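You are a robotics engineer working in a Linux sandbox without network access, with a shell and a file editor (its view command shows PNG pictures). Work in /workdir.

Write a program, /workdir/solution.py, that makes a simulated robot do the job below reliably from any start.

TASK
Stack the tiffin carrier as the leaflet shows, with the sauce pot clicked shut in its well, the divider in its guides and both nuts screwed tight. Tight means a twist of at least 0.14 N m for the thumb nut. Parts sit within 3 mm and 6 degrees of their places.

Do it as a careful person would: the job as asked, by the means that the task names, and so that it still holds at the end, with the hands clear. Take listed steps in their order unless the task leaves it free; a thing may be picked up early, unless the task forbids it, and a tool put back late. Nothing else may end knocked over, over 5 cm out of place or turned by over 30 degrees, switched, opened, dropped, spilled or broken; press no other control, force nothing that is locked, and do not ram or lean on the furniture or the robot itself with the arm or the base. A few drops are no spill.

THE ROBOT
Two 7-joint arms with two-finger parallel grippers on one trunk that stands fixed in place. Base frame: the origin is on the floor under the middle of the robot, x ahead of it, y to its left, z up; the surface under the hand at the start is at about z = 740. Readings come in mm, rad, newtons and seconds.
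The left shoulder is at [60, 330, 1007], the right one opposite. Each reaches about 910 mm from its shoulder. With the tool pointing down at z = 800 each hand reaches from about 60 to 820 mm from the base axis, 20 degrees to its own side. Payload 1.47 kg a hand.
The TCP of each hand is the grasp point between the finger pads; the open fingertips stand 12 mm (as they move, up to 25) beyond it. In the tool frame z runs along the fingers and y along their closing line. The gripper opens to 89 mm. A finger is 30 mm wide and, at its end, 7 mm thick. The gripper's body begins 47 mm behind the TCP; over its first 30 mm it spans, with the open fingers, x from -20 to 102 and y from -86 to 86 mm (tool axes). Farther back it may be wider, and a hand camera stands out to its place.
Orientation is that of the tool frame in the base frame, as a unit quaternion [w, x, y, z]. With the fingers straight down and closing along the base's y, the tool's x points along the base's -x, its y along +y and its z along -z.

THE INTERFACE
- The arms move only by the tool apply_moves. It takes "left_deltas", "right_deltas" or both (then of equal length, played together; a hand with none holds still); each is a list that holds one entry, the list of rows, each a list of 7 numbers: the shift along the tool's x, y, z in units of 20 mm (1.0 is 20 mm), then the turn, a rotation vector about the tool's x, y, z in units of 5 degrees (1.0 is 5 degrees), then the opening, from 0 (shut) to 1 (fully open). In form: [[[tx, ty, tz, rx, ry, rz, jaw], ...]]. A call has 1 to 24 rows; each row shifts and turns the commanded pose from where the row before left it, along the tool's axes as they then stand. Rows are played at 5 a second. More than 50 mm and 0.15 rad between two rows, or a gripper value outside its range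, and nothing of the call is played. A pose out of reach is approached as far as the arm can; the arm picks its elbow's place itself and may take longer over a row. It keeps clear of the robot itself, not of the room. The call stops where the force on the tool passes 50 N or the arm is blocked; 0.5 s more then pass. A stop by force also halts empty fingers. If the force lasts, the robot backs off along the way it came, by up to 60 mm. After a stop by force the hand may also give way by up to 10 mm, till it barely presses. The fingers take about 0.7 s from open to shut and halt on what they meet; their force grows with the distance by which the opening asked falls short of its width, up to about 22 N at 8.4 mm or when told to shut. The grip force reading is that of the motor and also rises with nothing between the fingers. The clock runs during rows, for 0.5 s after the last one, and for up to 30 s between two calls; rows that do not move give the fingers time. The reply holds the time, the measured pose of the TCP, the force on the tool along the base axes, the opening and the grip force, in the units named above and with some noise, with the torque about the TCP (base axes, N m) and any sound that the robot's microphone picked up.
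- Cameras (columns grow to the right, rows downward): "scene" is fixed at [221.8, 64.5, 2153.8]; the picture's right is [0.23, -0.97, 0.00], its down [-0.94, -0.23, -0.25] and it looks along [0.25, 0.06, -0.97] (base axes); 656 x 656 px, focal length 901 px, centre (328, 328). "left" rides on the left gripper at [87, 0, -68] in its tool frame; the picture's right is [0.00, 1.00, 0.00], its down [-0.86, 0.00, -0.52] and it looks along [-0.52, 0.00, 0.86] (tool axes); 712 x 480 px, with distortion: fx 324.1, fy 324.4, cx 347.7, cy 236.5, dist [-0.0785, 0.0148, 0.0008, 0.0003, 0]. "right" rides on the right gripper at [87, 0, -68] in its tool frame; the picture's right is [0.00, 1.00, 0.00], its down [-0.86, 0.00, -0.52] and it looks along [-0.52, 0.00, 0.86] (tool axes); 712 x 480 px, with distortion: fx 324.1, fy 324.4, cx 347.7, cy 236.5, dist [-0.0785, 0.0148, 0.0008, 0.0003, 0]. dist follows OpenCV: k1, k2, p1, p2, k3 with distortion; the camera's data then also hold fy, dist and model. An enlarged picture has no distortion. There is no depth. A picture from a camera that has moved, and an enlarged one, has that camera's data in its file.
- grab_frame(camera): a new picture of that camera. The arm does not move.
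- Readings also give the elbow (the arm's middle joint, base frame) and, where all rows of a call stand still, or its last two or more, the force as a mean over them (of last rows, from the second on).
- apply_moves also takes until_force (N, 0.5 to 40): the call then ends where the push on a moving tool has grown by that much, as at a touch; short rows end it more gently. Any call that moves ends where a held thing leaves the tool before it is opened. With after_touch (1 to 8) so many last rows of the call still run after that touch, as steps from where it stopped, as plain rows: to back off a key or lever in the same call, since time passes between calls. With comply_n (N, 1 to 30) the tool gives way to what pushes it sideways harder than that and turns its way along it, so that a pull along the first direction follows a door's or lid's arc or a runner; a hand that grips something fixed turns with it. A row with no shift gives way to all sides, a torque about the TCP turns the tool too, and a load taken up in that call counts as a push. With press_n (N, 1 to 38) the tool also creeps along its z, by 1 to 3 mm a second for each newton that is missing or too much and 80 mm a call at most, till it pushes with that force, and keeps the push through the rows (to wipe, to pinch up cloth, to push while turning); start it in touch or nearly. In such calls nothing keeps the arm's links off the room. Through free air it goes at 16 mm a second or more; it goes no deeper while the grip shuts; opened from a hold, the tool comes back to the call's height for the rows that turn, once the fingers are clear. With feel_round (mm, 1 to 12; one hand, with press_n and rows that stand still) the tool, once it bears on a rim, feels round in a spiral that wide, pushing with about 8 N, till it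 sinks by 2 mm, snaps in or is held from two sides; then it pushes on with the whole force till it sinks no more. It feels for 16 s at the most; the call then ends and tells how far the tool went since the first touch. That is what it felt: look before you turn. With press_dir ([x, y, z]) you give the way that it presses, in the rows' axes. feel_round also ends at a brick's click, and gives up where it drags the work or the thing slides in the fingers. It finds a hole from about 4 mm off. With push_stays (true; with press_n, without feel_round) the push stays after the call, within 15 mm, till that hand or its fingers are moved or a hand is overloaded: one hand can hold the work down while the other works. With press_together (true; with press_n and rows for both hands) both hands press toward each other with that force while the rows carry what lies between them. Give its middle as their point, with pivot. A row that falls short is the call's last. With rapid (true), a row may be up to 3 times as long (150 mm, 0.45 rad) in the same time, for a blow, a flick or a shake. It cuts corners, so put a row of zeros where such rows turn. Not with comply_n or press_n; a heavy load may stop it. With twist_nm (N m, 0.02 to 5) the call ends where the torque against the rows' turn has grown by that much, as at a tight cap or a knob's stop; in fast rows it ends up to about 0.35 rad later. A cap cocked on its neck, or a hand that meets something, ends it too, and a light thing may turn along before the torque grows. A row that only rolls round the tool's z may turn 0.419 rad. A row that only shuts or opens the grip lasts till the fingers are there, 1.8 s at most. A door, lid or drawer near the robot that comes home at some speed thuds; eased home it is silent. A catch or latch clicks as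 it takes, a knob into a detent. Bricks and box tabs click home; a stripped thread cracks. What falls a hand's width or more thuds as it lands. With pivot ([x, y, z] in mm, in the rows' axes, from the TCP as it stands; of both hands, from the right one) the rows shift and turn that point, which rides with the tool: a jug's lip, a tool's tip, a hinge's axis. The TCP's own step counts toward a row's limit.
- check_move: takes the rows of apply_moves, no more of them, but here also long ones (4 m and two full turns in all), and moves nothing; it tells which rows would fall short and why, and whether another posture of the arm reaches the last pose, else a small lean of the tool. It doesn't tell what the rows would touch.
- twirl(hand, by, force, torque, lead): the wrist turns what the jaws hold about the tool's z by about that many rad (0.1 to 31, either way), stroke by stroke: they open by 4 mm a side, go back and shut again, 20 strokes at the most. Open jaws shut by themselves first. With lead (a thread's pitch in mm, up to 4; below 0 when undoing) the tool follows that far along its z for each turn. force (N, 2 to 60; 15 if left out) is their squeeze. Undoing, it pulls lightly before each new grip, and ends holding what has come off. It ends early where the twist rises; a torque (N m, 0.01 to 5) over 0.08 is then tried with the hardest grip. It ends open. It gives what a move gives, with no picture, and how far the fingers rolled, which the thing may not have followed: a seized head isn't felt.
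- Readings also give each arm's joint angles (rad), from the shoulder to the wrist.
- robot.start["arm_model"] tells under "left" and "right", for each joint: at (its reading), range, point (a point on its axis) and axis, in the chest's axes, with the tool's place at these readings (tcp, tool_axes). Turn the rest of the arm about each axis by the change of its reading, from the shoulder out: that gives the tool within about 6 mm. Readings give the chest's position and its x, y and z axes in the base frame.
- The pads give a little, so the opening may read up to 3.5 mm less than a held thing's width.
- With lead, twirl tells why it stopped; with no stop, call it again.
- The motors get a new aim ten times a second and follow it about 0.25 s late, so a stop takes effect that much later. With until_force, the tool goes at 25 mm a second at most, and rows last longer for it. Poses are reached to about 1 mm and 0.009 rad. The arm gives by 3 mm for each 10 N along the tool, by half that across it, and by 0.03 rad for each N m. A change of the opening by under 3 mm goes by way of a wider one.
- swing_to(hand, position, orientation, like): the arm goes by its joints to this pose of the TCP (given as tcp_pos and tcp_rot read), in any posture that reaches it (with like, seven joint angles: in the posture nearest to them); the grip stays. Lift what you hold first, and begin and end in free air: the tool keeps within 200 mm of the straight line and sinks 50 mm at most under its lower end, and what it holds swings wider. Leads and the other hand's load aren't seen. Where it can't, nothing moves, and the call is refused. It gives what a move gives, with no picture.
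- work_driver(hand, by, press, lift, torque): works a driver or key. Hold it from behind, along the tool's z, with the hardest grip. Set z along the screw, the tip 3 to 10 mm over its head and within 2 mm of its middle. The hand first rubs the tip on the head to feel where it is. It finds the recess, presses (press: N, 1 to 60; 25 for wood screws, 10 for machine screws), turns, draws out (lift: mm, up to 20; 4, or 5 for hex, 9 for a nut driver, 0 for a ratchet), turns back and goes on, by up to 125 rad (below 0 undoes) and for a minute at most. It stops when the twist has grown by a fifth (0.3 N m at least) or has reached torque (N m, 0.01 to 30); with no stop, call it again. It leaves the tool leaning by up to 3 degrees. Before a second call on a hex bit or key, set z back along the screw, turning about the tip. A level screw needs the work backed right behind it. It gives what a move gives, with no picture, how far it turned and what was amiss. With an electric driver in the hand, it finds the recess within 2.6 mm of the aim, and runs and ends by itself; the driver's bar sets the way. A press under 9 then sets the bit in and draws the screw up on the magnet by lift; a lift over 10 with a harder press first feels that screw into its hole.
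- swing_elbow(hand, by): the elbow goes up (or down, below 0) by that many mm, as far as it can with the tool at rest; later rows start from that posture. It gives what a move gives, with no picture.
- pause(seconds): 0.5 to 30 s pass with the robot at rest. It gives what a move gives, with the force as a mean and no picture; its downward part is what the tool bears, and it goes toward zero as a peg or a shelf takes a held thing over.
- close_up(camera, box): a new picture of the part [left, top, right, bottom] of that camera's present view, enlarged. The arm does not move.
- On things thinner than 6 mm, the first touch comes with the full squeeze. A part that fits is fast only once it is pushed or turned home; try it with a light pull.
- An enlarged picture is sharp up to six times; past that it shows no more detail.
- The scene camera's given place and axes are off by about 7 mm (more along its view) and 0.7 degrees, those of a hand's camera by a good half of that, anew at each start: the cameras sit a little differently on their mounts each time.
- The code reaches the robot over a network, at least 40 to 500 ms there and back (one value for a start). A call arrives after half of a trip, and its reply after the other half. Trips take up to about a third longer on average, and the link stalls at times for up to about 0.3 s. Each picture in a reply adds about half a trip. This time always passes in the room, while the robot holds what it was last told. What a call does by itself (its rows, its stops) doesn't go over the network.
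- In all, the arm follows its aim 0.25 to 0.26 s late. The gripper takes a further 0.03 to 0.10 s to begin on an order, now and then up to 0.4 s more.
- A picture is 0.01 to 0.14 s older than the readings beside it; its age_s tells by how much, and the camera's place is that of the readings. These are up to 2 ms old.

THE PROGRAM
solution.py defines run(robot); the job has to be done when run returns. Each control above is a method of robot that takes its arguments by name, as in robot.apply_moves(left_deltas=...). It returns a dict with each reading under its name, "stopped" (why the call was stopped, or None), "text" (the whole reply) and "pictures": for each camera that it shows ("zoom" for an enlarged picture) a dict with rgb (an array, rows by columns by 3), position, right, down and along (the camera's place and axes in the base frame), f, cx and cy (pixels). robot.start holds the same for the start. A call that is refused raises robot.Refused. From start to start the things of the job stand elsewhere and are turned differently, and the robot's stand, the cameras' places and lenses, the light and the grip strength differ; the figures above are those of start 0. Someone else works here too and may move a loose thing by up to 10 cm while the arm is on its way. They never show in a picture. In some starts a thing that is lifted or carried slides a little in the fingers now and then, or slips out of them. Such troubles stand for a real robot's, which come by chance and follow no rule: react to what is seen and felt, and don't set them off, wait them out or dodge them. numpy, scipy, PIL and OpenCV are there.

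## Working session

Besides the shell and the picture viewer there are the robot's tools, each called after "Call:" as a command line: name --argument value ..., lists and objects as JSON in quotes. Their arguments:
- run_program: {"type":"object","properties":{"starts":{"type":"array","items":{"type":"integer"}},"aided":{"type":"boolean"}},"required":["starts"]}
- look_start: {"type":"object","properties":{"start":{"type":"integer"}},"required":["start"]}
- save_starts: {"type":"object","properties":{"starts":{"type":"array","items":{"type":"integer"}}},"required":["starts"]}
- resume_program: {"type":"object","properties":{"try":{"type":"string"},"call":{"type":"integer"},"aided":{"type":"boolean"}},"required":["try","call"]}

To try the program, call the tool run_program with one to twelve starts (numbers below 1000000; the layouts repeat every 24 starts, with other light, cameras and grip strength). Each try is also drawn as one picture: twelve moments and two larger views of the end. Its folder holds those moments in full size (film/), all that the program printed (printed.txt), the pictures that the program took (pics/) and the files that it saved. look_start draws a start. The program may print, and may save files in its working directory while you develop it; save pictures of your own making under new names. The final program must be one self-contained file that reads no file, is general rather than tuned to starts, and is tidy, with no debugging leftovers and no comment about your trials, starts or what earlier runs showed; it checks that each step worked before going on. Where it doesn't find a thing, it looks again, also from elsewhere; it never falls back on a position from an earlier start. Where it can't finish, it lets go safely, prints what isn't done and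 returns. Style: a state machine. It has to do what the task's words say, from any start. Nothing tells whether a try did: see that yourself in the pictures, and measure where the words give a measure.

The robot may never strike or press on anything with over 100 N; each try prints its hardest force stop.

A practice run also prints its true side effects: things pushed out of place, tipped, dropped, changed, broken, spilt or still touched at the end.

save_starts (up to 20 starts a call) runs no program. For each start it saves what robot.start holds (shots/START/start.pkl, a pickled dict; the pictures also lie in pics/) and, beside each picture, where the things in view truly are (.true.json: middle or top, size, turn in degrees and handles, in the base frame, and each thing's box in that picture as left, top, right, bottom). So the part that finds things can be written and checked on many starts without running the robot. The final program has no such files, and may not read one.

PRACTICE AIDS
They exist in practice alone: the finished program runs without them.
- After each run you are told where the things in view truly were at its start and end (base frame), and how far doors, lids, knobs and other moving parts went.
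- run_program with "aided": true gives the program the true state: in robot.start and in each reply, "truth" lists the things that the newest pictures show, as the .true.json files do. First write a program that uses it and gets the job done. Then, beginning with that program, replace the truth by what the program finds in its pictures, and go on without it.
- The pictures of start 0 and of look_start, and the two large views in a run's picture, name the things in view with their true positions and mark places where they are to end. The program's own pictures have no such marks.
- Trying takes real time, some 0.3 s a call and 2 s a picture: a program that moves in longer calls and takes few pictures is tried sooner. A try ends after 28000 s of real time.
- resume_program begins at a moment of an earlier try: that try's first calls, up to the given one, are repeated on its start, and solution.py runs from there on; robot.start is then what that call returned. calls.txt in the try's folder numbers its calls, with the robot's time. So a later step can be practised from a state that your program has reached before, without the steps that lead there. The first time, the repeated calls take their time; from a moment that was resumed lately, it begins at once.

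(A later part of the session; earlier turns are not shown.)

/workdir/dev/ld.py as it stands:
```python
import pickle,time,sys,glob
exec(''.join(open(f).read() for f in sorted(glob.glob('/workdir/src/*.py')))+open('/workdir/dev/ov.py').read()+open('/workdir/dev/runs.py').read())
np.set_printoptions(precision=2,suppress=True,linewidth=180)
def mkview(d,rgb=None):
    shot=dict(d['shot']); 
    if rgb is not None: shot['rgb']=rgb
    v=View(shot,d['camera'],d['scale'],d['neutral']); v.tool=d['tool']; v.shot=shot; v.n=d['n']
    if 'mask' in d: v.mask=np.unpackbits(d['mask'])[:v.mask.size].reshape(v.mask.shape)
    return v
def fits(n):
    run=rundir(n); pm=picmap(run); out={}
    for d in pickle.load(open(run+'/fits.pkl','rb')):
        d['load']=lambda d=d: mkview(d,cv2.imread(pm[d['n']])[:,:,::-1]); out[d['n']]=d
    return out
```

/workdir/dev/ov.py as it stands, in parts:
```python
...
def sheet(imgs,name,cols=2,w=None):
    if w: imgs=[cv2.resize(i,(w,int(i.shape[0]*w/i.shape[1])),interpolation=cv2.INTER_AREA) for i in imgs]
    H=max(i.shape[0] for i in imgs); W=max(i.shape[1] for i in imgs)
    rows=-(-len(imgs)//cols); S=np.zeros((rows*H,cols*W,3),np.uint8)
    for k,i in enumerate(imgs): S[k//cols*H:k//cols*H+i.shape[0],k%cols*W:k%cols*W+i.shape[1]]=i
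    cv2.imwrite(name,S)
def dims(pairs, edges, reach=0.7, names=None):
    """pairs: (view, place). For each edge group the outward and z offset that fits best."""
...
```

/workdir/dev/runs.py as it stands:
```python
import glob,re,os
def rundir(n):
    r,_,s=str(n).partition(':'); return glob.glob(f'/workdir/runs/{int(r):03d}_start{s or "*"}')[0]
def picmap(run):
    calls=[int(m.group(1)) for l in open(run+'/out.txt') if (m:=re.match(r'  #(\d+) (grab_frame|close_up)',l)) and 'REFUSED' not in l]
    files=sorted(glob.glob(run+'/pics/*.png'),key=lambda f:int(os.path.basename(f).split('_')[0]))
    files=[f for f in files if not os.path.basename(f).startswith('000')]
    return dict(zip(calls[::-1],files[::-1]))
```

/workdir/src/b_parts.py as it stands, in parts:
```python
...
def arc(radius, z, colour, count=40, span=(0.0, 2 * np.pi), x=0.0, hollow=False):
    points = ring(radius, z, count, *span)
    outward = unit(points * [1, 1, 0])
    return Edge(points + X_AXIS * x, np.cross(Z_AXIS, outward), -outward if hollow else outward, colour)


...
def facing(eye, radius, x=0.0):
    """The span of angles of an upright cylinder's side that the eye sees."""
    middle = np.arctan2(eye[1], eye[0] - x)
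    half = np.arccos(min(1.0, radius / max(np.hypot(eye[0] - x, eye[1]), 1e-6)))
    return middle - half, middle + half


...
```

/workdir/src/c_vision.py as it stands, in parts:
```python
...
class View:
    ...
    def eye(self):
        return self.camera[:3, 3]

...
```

View /workdir/runs/012_start12/film.png

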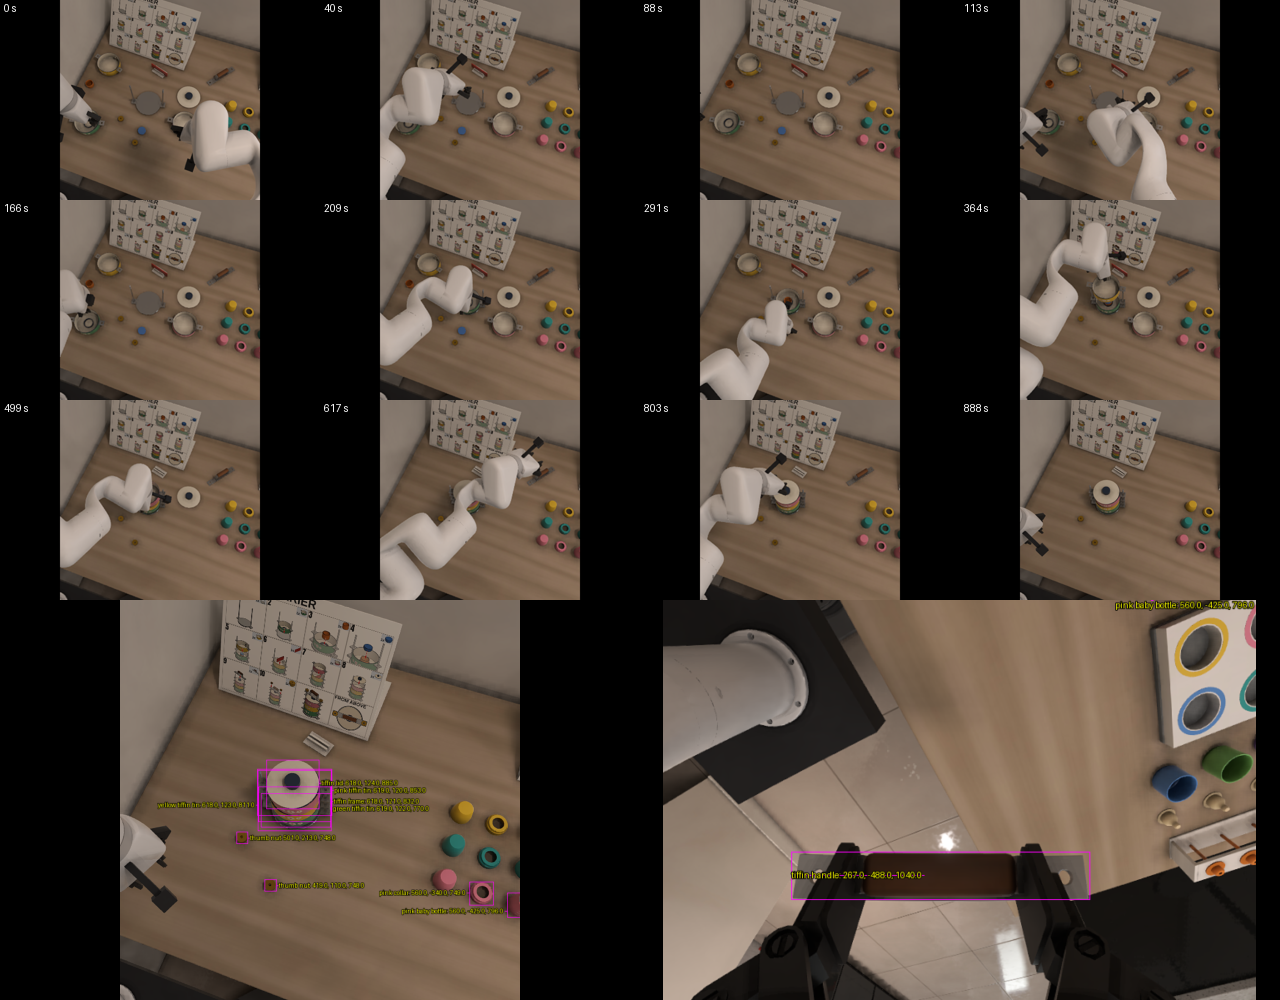

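```bash
cd /workdir; python3 - <<'E'
exec(open('/workdir/dev/ld.py').read())
pm=picmap(rundir('12:12')); ims=[]
def crop(n,x0,y0,w,z):
    i=cv2.imread(pm[n])[y0:y0+int(w*2/3),x0:x0+w]; return cv2.resize(np.clip(i*1.3,0,255).astype(np.uint8),None,fx=z,fy=z,interpolation=cv2.INTER_CUBIC)
ims=[crop(331,80,0,356,2),crop(336,300,40,237,3),crop(395,330,60,356,2),crop(409,330,0,356,2)]
sheet(ims,'/workdir/dev/o.png',2)
E
```

```text
(no output)
```

View /workdir/dev/o.png

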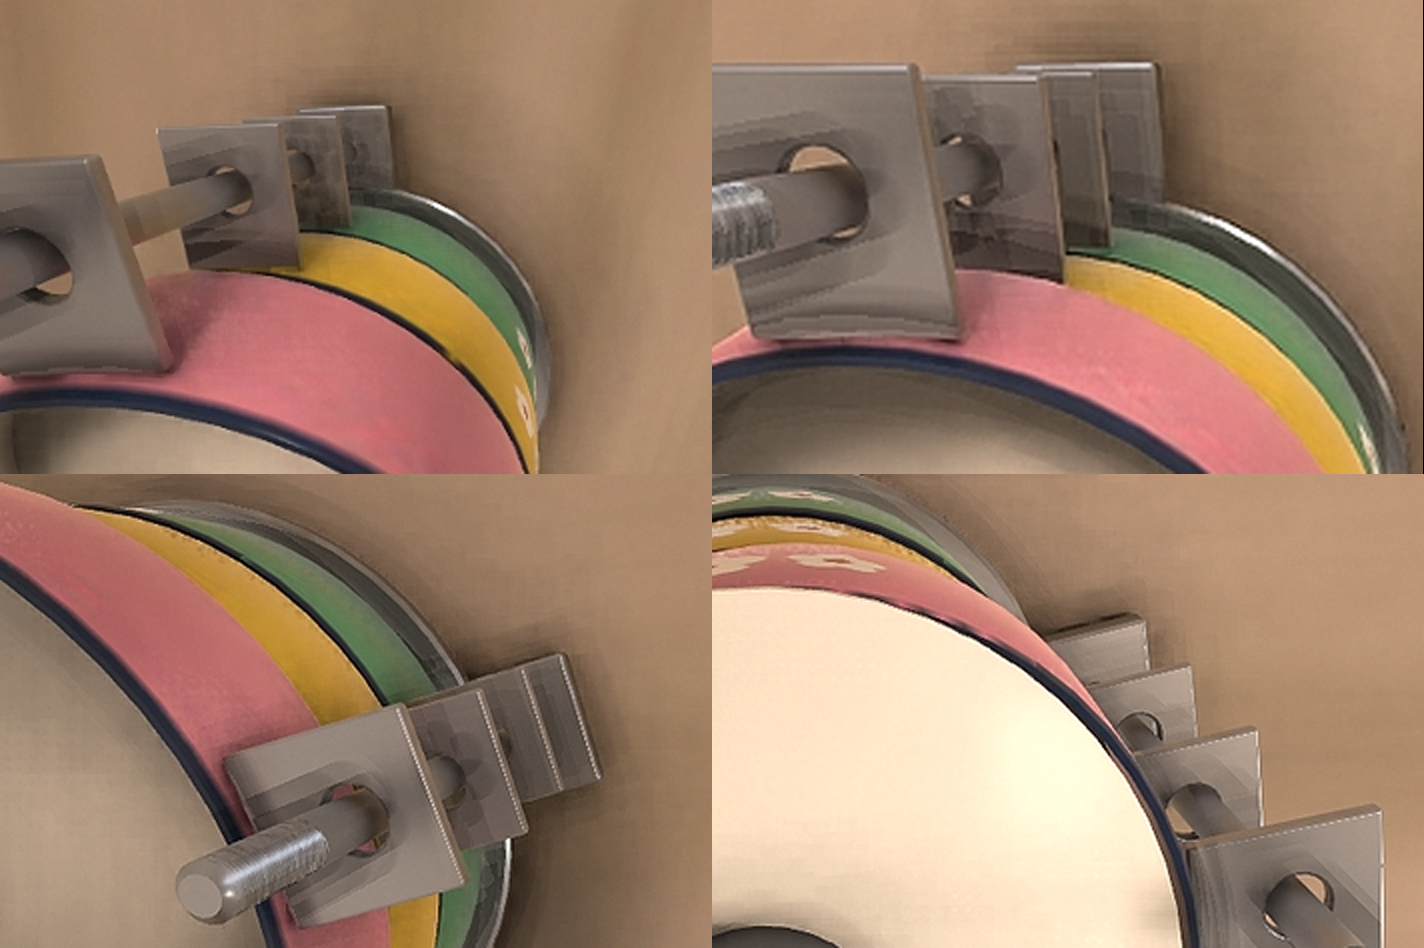

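```bash
cd /workdir; cat > dev/t2.py <<'E'
exec(open('/workdir/dev/ld.py').read())
F=fits('12:12')
def E(eye):
    first,last=facing(eye,16.8); return [arc(16.8,23.7,'navy',36,(last,first+2*np.pi)),arc(16.8,8,'navy',24,(first,max(last,first+.3))),arc(56,6,'cream',70)]
L=[(F[n]['load'](),F[n]['place']) for n in F if F[n]['edges']=='lid_edges' and F[n]['who'] in('measure','take_hold') ]
L=[(v,P) for v,P in L]; print(len(L)); dims(L,E,1.2)
L=[(F[n]['load'](),F[n]['place']) for n in F if F[n]['edges']=='handle_edges' and F[n]['who'] in('measure','take_hold') ]; print(len(L)); dims(L,handle_edges,1.0)
L=[]
for r in ('12:12','12:15','12:11',10):
    F=fits(r); L+=[(F[n]['load'](),F[n]['place']) for n in F if F[n]['edges']=='stopper_edges' and F[n]['who'] in('measure','take_hold') ]
def E(eye):
    first,last=facing(eye,18); last=max(last,first+.3); return [arc(18,14.1,'blue',36,(last,first+2*np.pi)),arc(18,6.3,'blue',24,(first,last)),arc(18,13.5,'any',14,facing(eye,min(24,np.hypot(*eye[:2])*.9))),arc(16.5,15,'any',14,facing(eye,min(24,np.hypot(*eye[:2])*.9)))]
print(len(L)); dims(L,E,0.5)
E
python3 dev/t2.py
```

```text
4
0 [ 8.9 -2.4 23.7] out 0.07 dz -0.28 rms 0.17 144
1 [-11.6   3.2   8. ] out 0.42 dz 3.00 rms 0.32 96
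2 [-0. -0.  6.] out -0.02 dz 0.07 rms 0.12 236
12
0 [-81.    0.    3.5] out -0.64 dz 1.24 rms 0.37 96
1 [-61.  -12.    3.5] out -0.10 dz -0.16 rms 0.32 96
2 [-61.   12.    3.5] out -0.04 dz 0.03 rms 0.19 96
3 [-69.    0.    3.5] out 0.10 dz 0.26 rms 0.25 216
4 [ 0.  -9.  41.5] out -0.08 dz -2.19 rms 0.44 120
5 [81.   0.   3.5] out -0.01 dz -0.23 rms 0.20 96
6 [ 61.  -12.    3.5] out -0.09 dz -0.29 rms 0.13 96
7 [61.  12.   3.5] out -0.12 dz -0.21 rms 0.14 96
8 [69.   0.   3.5] out 0.12 dz -0.11 rms 0.38 216
9 [ 0.   9.  29.5] out -0.23 dz 1.25 rms 0.34 120
10
0 [ 7.3  6.7 14.1] out -0.02 dz 0.01 rms 0.21 360
1 [-9.5 -8.7  6.3] out 0.10 dz 0.33 rms 0.48 240
2 [-9.9 -9.1 13.5] out -0.04 dz 0.57 rms 0.38 140
3 [-9.1 -8.3 15. ] out 0.32 dz -0.00 rms 0.44 140
```

```bash
cd /workdir; ls; ls src dev runs; wc -l src/*.py; cat build.py
```

```text
build.py
dev
pics
runs
shots
solution.py
src
src_v1
start0
summ.py
dev:
cal0.pkl
col.py
fake.py
harness.py
ld.py
lib0.py
lj.py
log.sh
m2.py
m3.py
m4.py
m5.py
m6.py
m7.py
m8.py
meas.py
o.png
o2.png
ov.py
reach.py
runs.py
sh.py
t1.py
t2.py
tcal.py
tcal2.py
tdet.py
tik.py
v1.py
v2.py
v3.py
v4.py
x1.py
x2.py

runs:
003_start0
004_start0
005_start0
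006_start0
007_start0
008_start0
009_start0
010_start0
011_start0
011_start1
012_start0
012_start11
012_start12
012_start15
012_start2
012_start5

src:
a_base.py
b_parts.py
c_vision.py
d_room.py
e_arm.py
f_plan.py
g_job.py
   99 src/a_base.py
  241 src/b_parts.py
  402 src/c_vision.py
  120 src/d_room.py
  359 src/e_arm.py
  150 src/f_plan.py
  350 src/g_job.py
 1721 total
"""build.py final | build.py [resume=PATH] [stop=EXPR] [exp=FILE] [pics=0] [save=0]"""
import sys,glob
src=''.join(open(f).read() for f in sorted(glob.glob('/workdir/src/*.py')))
o=dict(a.split('=',1) for a in sys.argv[1:] if '=' in a)
if 'final' not in sys.argv:
    src+='\n'+open('/workdir/dev/ov.py').read()+f"\nRESUME={o.get('resume')!r}\nPICTURES={o.get('pics',1)}\nSAVE={o.get('save',1)}\nSTOP={'lambda job: '+o['stop'] if 'stop' in o else None}\nEXPERIMENT=None\n"
    src+=open('/workdir/dev/harness.py').read()
    if 'exp' in o: src+='\n'+open(o['exp']).read()
compile(src,'solution.py','exec'); open('/workdir/solution.py','w').write(src)
```

```bash
cd /workdir; cat src/a_base.py src/b_parts.py
```

```text
"""Stack the tiffin carrier in the leaflet's order and screw its two nuts tight.

Lengths are in mm and angles in rad. A pose is a 4 x 4 matrix. A part's own frame has its origin
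in the middle of its underside, z up, and x along its ears or its length.
"""
import itertools
from dataclasses import dataclass, field
from enum import Enum, auto

import cv2
import numpy as np
from scipy import ndimage
from scipy.spatial.transform import Rotation

TABLE_Z = 740.0
WORK_X = (280.0, 1000.0)
WORK_Y = (-380.0, 620.0)
X_AXIS, Y_AXIS, Z_AXIS = np.eye(3)
DEG = np.pi / 180


class Trouble(Exception):
    """A step did not go as it should; the message says what was seen or felt."""


# ------------------------------------------------------------------------------------ geometry

def unit(v):
    return v / np.maximum(np.linalg.norm(v, axis=-1, keepdims=True), 1e-12)


def wrap(angle, period=2 * np.pi):
    return (angle + period / 2) % period - period / 2


def turn(rotvec):
    return cv2.Rodrigues(np.asarray(rotvec, float))[0]


def rotvec_of(rotation):
    return Rotation.from_matrix(rotation[:3, :3]).as_rotvec()


def pose(position=(0, 0, 0), rotation=None):
    matrix = np.eye(4)
    matrix[:3, 3] = position
    if rotation is not None:
        matrix[:3, :3] = rotation
    return matrix


def level_pose(position, yaw=0.0):
    return pose(position, turn(Z_AXIS * yaw))


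def inverse(matrix):
    return pose(-matrix[:3, :3].T @ matrix[:3, 3], matrix[:3, :3].T)


def moved(matrix, points):
    return np.asarray(points) @ matrix[:3, :3].T + matrix[:3, 3]


def shifted(matrix, shift):
    return pose(matrix[:3, 3] + shift, matrix[:3, :3])


def raised(matrix, height):
    return shifted(matrix, Z_AXIS * height)


def yaw_of(matrix):
    return np.arctan2(matrix[1, 0], matrix[0, 0])


def tilt_of(matrix):
    return np.arccos(np.clip(matrix[2, 2], -1, 1))


def between(start, end, share):
    rotation = start[:3, :3] @ turn(share * rotvec_of(inverse(start) @ end))
    return pose(start[:3, 3] + share * (end[:3, 3] - start[:3, 3]), rotation)


def ring(radius, z, count=24, first=0.0, last=2 * np.pi):
    angles = first + (np.arange(count) + 0.5) / count * (last - first)
    return np.stack([radius * np.cos(angles), radius * np.sin(angles), np.full(count, float(z))], 1)


def tool_down(heading, lean=0.0, towards=0.0):
    """Fingers down, camera side at `heading`, the tips leaning out by `lean` at azimuth `towards`."""
    axis = np.array([np.sin(towards), -np.cos(towards), 0.0])
    return turn(axis * lean) @ turn(Z_AXIS * heading) @ np.diag([1.0, -1.0, -1.0])


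def tip_reach(opening):
    """How far the fingertips stand beyond the TCP; they swing on 55 mm links."""
    return np.sqrt(55.0 ** 2 - (opening / 2 - 8.6) ** 2) - 29.7


# --------------------------------------------------------------------------------------- parts

POST_X, POST_RADIUS, POST_TOP = 69.0, 3.0, 184.0
PLATE_TOP = 8.0
TIN_HEIGHT, TIN_INSIDE, TIN_OUTSIDE, EAR_TOP = 45.0, 54.0, 56.3, 40.0
TIN_PITCH, TIN_FLOOR = 42.0, 4.0
HOLE_RADIUS = 4.25
BAR_TOP = 3.5


@dataclass
class Edge:
    """Points on a visible edge, its direction, the way off the part, and the part's colour there."""
    points: np.ndarray
    along: np.ndarray
    outward: np.ndarray
    colour: str


def arc(radius, z, colour, count=40, span=(0.0, 2 * np.pi), x=0.0, hollow=False):
    points = ring(radius, z, count, *span)
    outward = unit(points * [1, 1, 0])
    return Edge(points + X_AXIS * x, np.cross(Z_AXIS, outward), -outward if hollow else outward, colour)


def segment(start, end, outward, colour, count=8):
    start, end = np.array(start, float), np.array(end, float)
    points = start + (np.arange(count)[:, None] + 0.5) / count * (end - start)
    return Edge(points, np.tile(unit(end - start), (count, 1)),
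                np.tile(np.array(outward, float), (count, 1)), colour)


def facing(eye, radius, x=0.0):
    """The span of angles of an upright cylinder's side that the eye sees."""
    middle = np.arctan2(eye[1], eye[0] - x)
    half = np.arccos(min(1.0, radius / max(np.hypot(eye[0] - x, eye[1]), 1e-6)))
    return middle - half, middle + half


def flanks(eye, radius, bottom, top, colour, count, x=0.0):
    sides = [np.array([np.cos(a), np.sin(a), 0.0]) for a in facing(eye, radius, x)]
    return [segment(side * radius + [x, 0, bottom], side * radius + [x, 0, top], side, colour, count)
            for side in sides]


def cylinder(eye, radius, bottom, top, colour):
    first, last = facing(eye, radius)
    edges = [arc(radius, top, colour, 36, (last, first + 2 * np.pi))]
    if last - first > 0.3:
        edges.append(arc(radius, bottom, colour, 24, (first, last)))
    if np.hypot(eye[0], eye[1]) > 0.4 * eye[2] + radius:
        edges += flanks(eye, radius, bottom, top, colour, 4)
    return edges


def lug(side, start, end, half_width, z, holed=True):
    """A flat steel end that reaches along x, with the post's hole in it."""
    edges = [segment([side * end, 1 - half_width, z], [side * end, half_width - 1, z],
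                     X_AXIS * side, 'steel')]
    edges += [segment([side * start, y * half_width, z], [side * (end - 1), y * half_width, z],
                      Y_AXIS * y, 'steel') for y in (-1, 1)]
    if holed:
        edges.append(arc(HOLE_RADIUS, z, 'steel', 18, x=side * POST_X, hollow=True))
    return edges


def post_edges(eye, lowest, places=(-POST_X, POST_X)):
    edges = []
    for x in places:
        edges += flanks(eye, POST_RADIUS, lowest, POST_TOP - 3, 'any', 16, x)
        edges.append(arc(2, POST_TOP, 'any', 16, x=x))
    return edges


def frame_edges(eye):
    edges = [arc(60, 6.7, 'steel', 30, (a + 0.3, a + np.pi - 0.3)) for a in (0, np.pi)]
    for side in (-1, 1):
        edges += lug(side, 62, 81, 13, 6, holed=False)
    return edges + post_edges(eye, 30)


def tin_edges(eye):
    edges = [arc(TIN_INSIDE, TIN_HEIGHT, 'cream', 80)]
    for side in (-1, 1):
        edges += lug(side, 61, 80, 11, EAR_TOP)
    return edges


def pot_edges(eye):
    return cylinder(eye, 18, 0, 25, 'orange') + [arc(16.5, 25, 'any', 36), arc(18, 25, 'any', 16, facing(eye, 24))]


def stopper_edges(eye):
    return cylinder(eye, 18, 6.3, 14.1, 'blue') + [arc(17.5, 14.6, 'any', 14, facing(eye, 24))]


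def nut_edges(eye):
    return cylinder(eye, 12.5, 7, 17, 'gold') + [arc(3.35, 17, 'any', 14),
                                                 arc(12.5, 17, 'any', 14, facing(eye, 18))]


def lid_edges(eye):
    return cylinder(eye, 16.8, 6, 23.7, 'navy') + [arc(56, 6, 'cream', 70)]


def handle_edges(eye):
    edges = []
    for side in (-1, 1):
        edges += lug(side, 42, 81, 12, BAR_TOP)
        z = 41.5 if side * eye[1] < 9 else 29.5
        edges.append(segment([-28, side * 9, z], [28, side * 9, z], Y_AXIS * side, 'wood', 10))
    return edges


def divider_edges(eye):
    """The outline of a plate; its lower edge, which stands in a slot, is left out."""
    edges = []
    for side in (-1, 1):
        if side * eye[1] < 1.5:
            edges.append(segment([-47, side * 1.5, 34], [47, side * 1.5, 34], Y_AXIS * side, 'red', 24))
        else:
            edges += [segment([end * 37, side * 1.5, 0], [end * 47, side * 1.5, 0], -Z_AXIS, 'red', 4)
                      for end in (-1, 1)]
        if side * eye[0] < 49:
            edges.append(segment([side * 49, -1, 33.5], [side * 49, 1, 33.5], X_AXIS * side, 'red', 4))
        else:
            edges.append(segment([side * 49, -1, 0.5], [side * 49, 1, 0.5], X_AXIS * side, 'red', 4))
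        for face in (-1, 1):
            end_seen, face_seen = side * eye[0] > 49, face * eye[1] > 1.5
            if end_seen != face_seen:
                edges.append(segment([side * 49, face * 1.5, 3], [side * 49, face * 1.5, 31],
                                     Y_AXIS * face if end_seen else X_AXIS * side, 'red'))
    return edges


@dataclass(frozen=True)
class Grip:
    """How to take a part: its width there, the fingertips' height, and spots as (x, y, heading)."""
    width: float
    tips: float
    spots: tuple
    margin: float = 9.0

    def tools(self, lean=0.0):
        """The tool's poses in the part's frame, the tips leaning out to the camera's side."""
        for x, y, heading in self.spots:
            rotation = tool_down(heading, lean, heading)
            ahead = min(9, 25 * np.sin(lean)) * np.cos(lean)
            tips = [x + ahead * np.cos(heading), y + ahead * np.sin(heading), self.tips + 15 * np.sin(lean)]
            yield pose(tips - rotation[:, 2] * tip_reach(self.width), rotation)


def by_rim(*angles):
    spots = [(54.3 * np.cos(a), 54.3 * np.sin(a), a + side) for a in np.radians([*angles, *np.add(angles, 180)])
             for side in (-np.pi / 2, np.pi / 2)]
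    return Grip(4.8, 24.0, tuple(spots))


def all_round(width, tips):
    return Grip(width, tips, tuple((0, 0, heading) for heading in np.arange(24) * 15 * DEG))


def across(width, tips, heading=0.0):
    return Grip(width, tips, ((0, 0, heading), (0, 0, heading + np.pi)))


@dataclass(frozen=True)
class Kind:
    """What is known of a part: its look, its bulk as upright cylinders (x, radius, top), its grips."""
    name: str
    colour: str
    edges: object
    bulk: tuple
    grips: tuple = ()
    round: bool = False

    @property
    def radius(self):
        return max(abs(x) + radius for x, radius, _ in self.bulk)

    @property
    def height(self):
        return max(top for _, _, top in self.bulk)

    @property
    def outline(self):
        return np.vstack([ring(radius, z, 12) + X_AXIS * x for x, radius, top in self.bulk for z in (0, top)])


TIN_BULK = ((0, 57, 45), (-POST_X, 15, 40), (POST_X, 15, 40))
FRAME = Kind('frame', 'steel', frame_edges, ((0, 60, 8), (-POST_X, 16, 6), (POST_X, 16, 6),
                                             (-POST_X, 3, POST_TOP), (POST_X, 3, POST_TOP)))
GREEN_TIN = Kind('green tin', 'green', tin_edges, TIN_BULK, (by_rim(90),))
YELLOW_TIN = Kind('yellow tin', 'gold', tin_edges, TIN_BULK, (by_rim(60, 120),))
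PINK_TIN = Kind('pink tin', 'pink', tin_edges, TIN_BULK, (by_rim(90),))
POT = Kind('sauce pot', 'orange', pot_edges, ((0, 18, 25),), (all_round(36, 10),), True)
STOPPER = Kind('stopper', 'blue', stopper_edges, ((0, 18, 15),), (all_round(36, 7.3),), True)
DIVIDER = Kind('divider', 'red', divider_edges, tuple((x, 6, 34) for x in range(-44, 45, 11)), (across(3, 17),))
LID = Kind('lid', 'navy', lid_edges, ((0, 56, 6), (0, 17, 24)), (all_round(33.6, 9),), True)
HANDLE = Kind('handle', 'wood', handle_edges,
              tuple((x, 14, 43 if abs(x) < 30 else 4) for x in range(-69, 70, 23)),
              (across(18, 24), across(68, 18, np.pi / 2)))
NUT = Kind('nut', 'gold', nut_edges, ((0, 12.5, 17),), (all_round(25, 7),), True)
TINS = (GREEN_TIN, YELLOW_TIN, PINK_TIN)


@dataclass(frozen=True)
class Step:
    """One step of the leaflet: the part, what it goes onto, and its seat in the frame's axes.

    `entry` is how far over its seat the part first meets what guides it there, and `push` the
    force that seats it.
    """
    kind: Kind
    onto: Kind
    z: float
    entry: float
    x: float = 0.0
    yaw: float = 0.0
    push: float = 4.0


def tin_step(kind, level):
    z = PLATE_TOP + level * TIN_PITCH
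    return Step(kind, FRAME, z, POST_TOP - z - EAR_TOP + 2.5)


LID_Z = PLATE_TOP + 3 * TIN_PITCH
HANDLE_Z = LID_Z + 24
STEPS = (
    tin_step(GREEN_TIN, 0),
    Step(POT, GREEN_TIN, PLATE_TOP + TIN_FLOOR, 7),
    Step(STOPPER, POT, PLATE_TOP + TIN_FLOOR + 25 - 6.3, 6.3, push=12.0),
    tin_step(YELLOW_TIN, 1),
    Step(DIVIDER, YELLOW_TIN, PLATE_TOP + TIN_PITCH + TIN_FLOOR, 36, yaw=np.pi / 2),
    tin_step(PINK_TIN, 2),
    Step(LID, PINK_TIN, LID_Z, 3),
    Step(HANDLE, FRAME, HANDLE_Z, POST_TOP - HANDLE_Z),
    *(Step(NUT, FRAME, HANDLE_Z + BAR_TOP, POST_TOP - HANDLE_Z - BAR_TOP, x) for x in (-POST_X, POST_X)),
)
```

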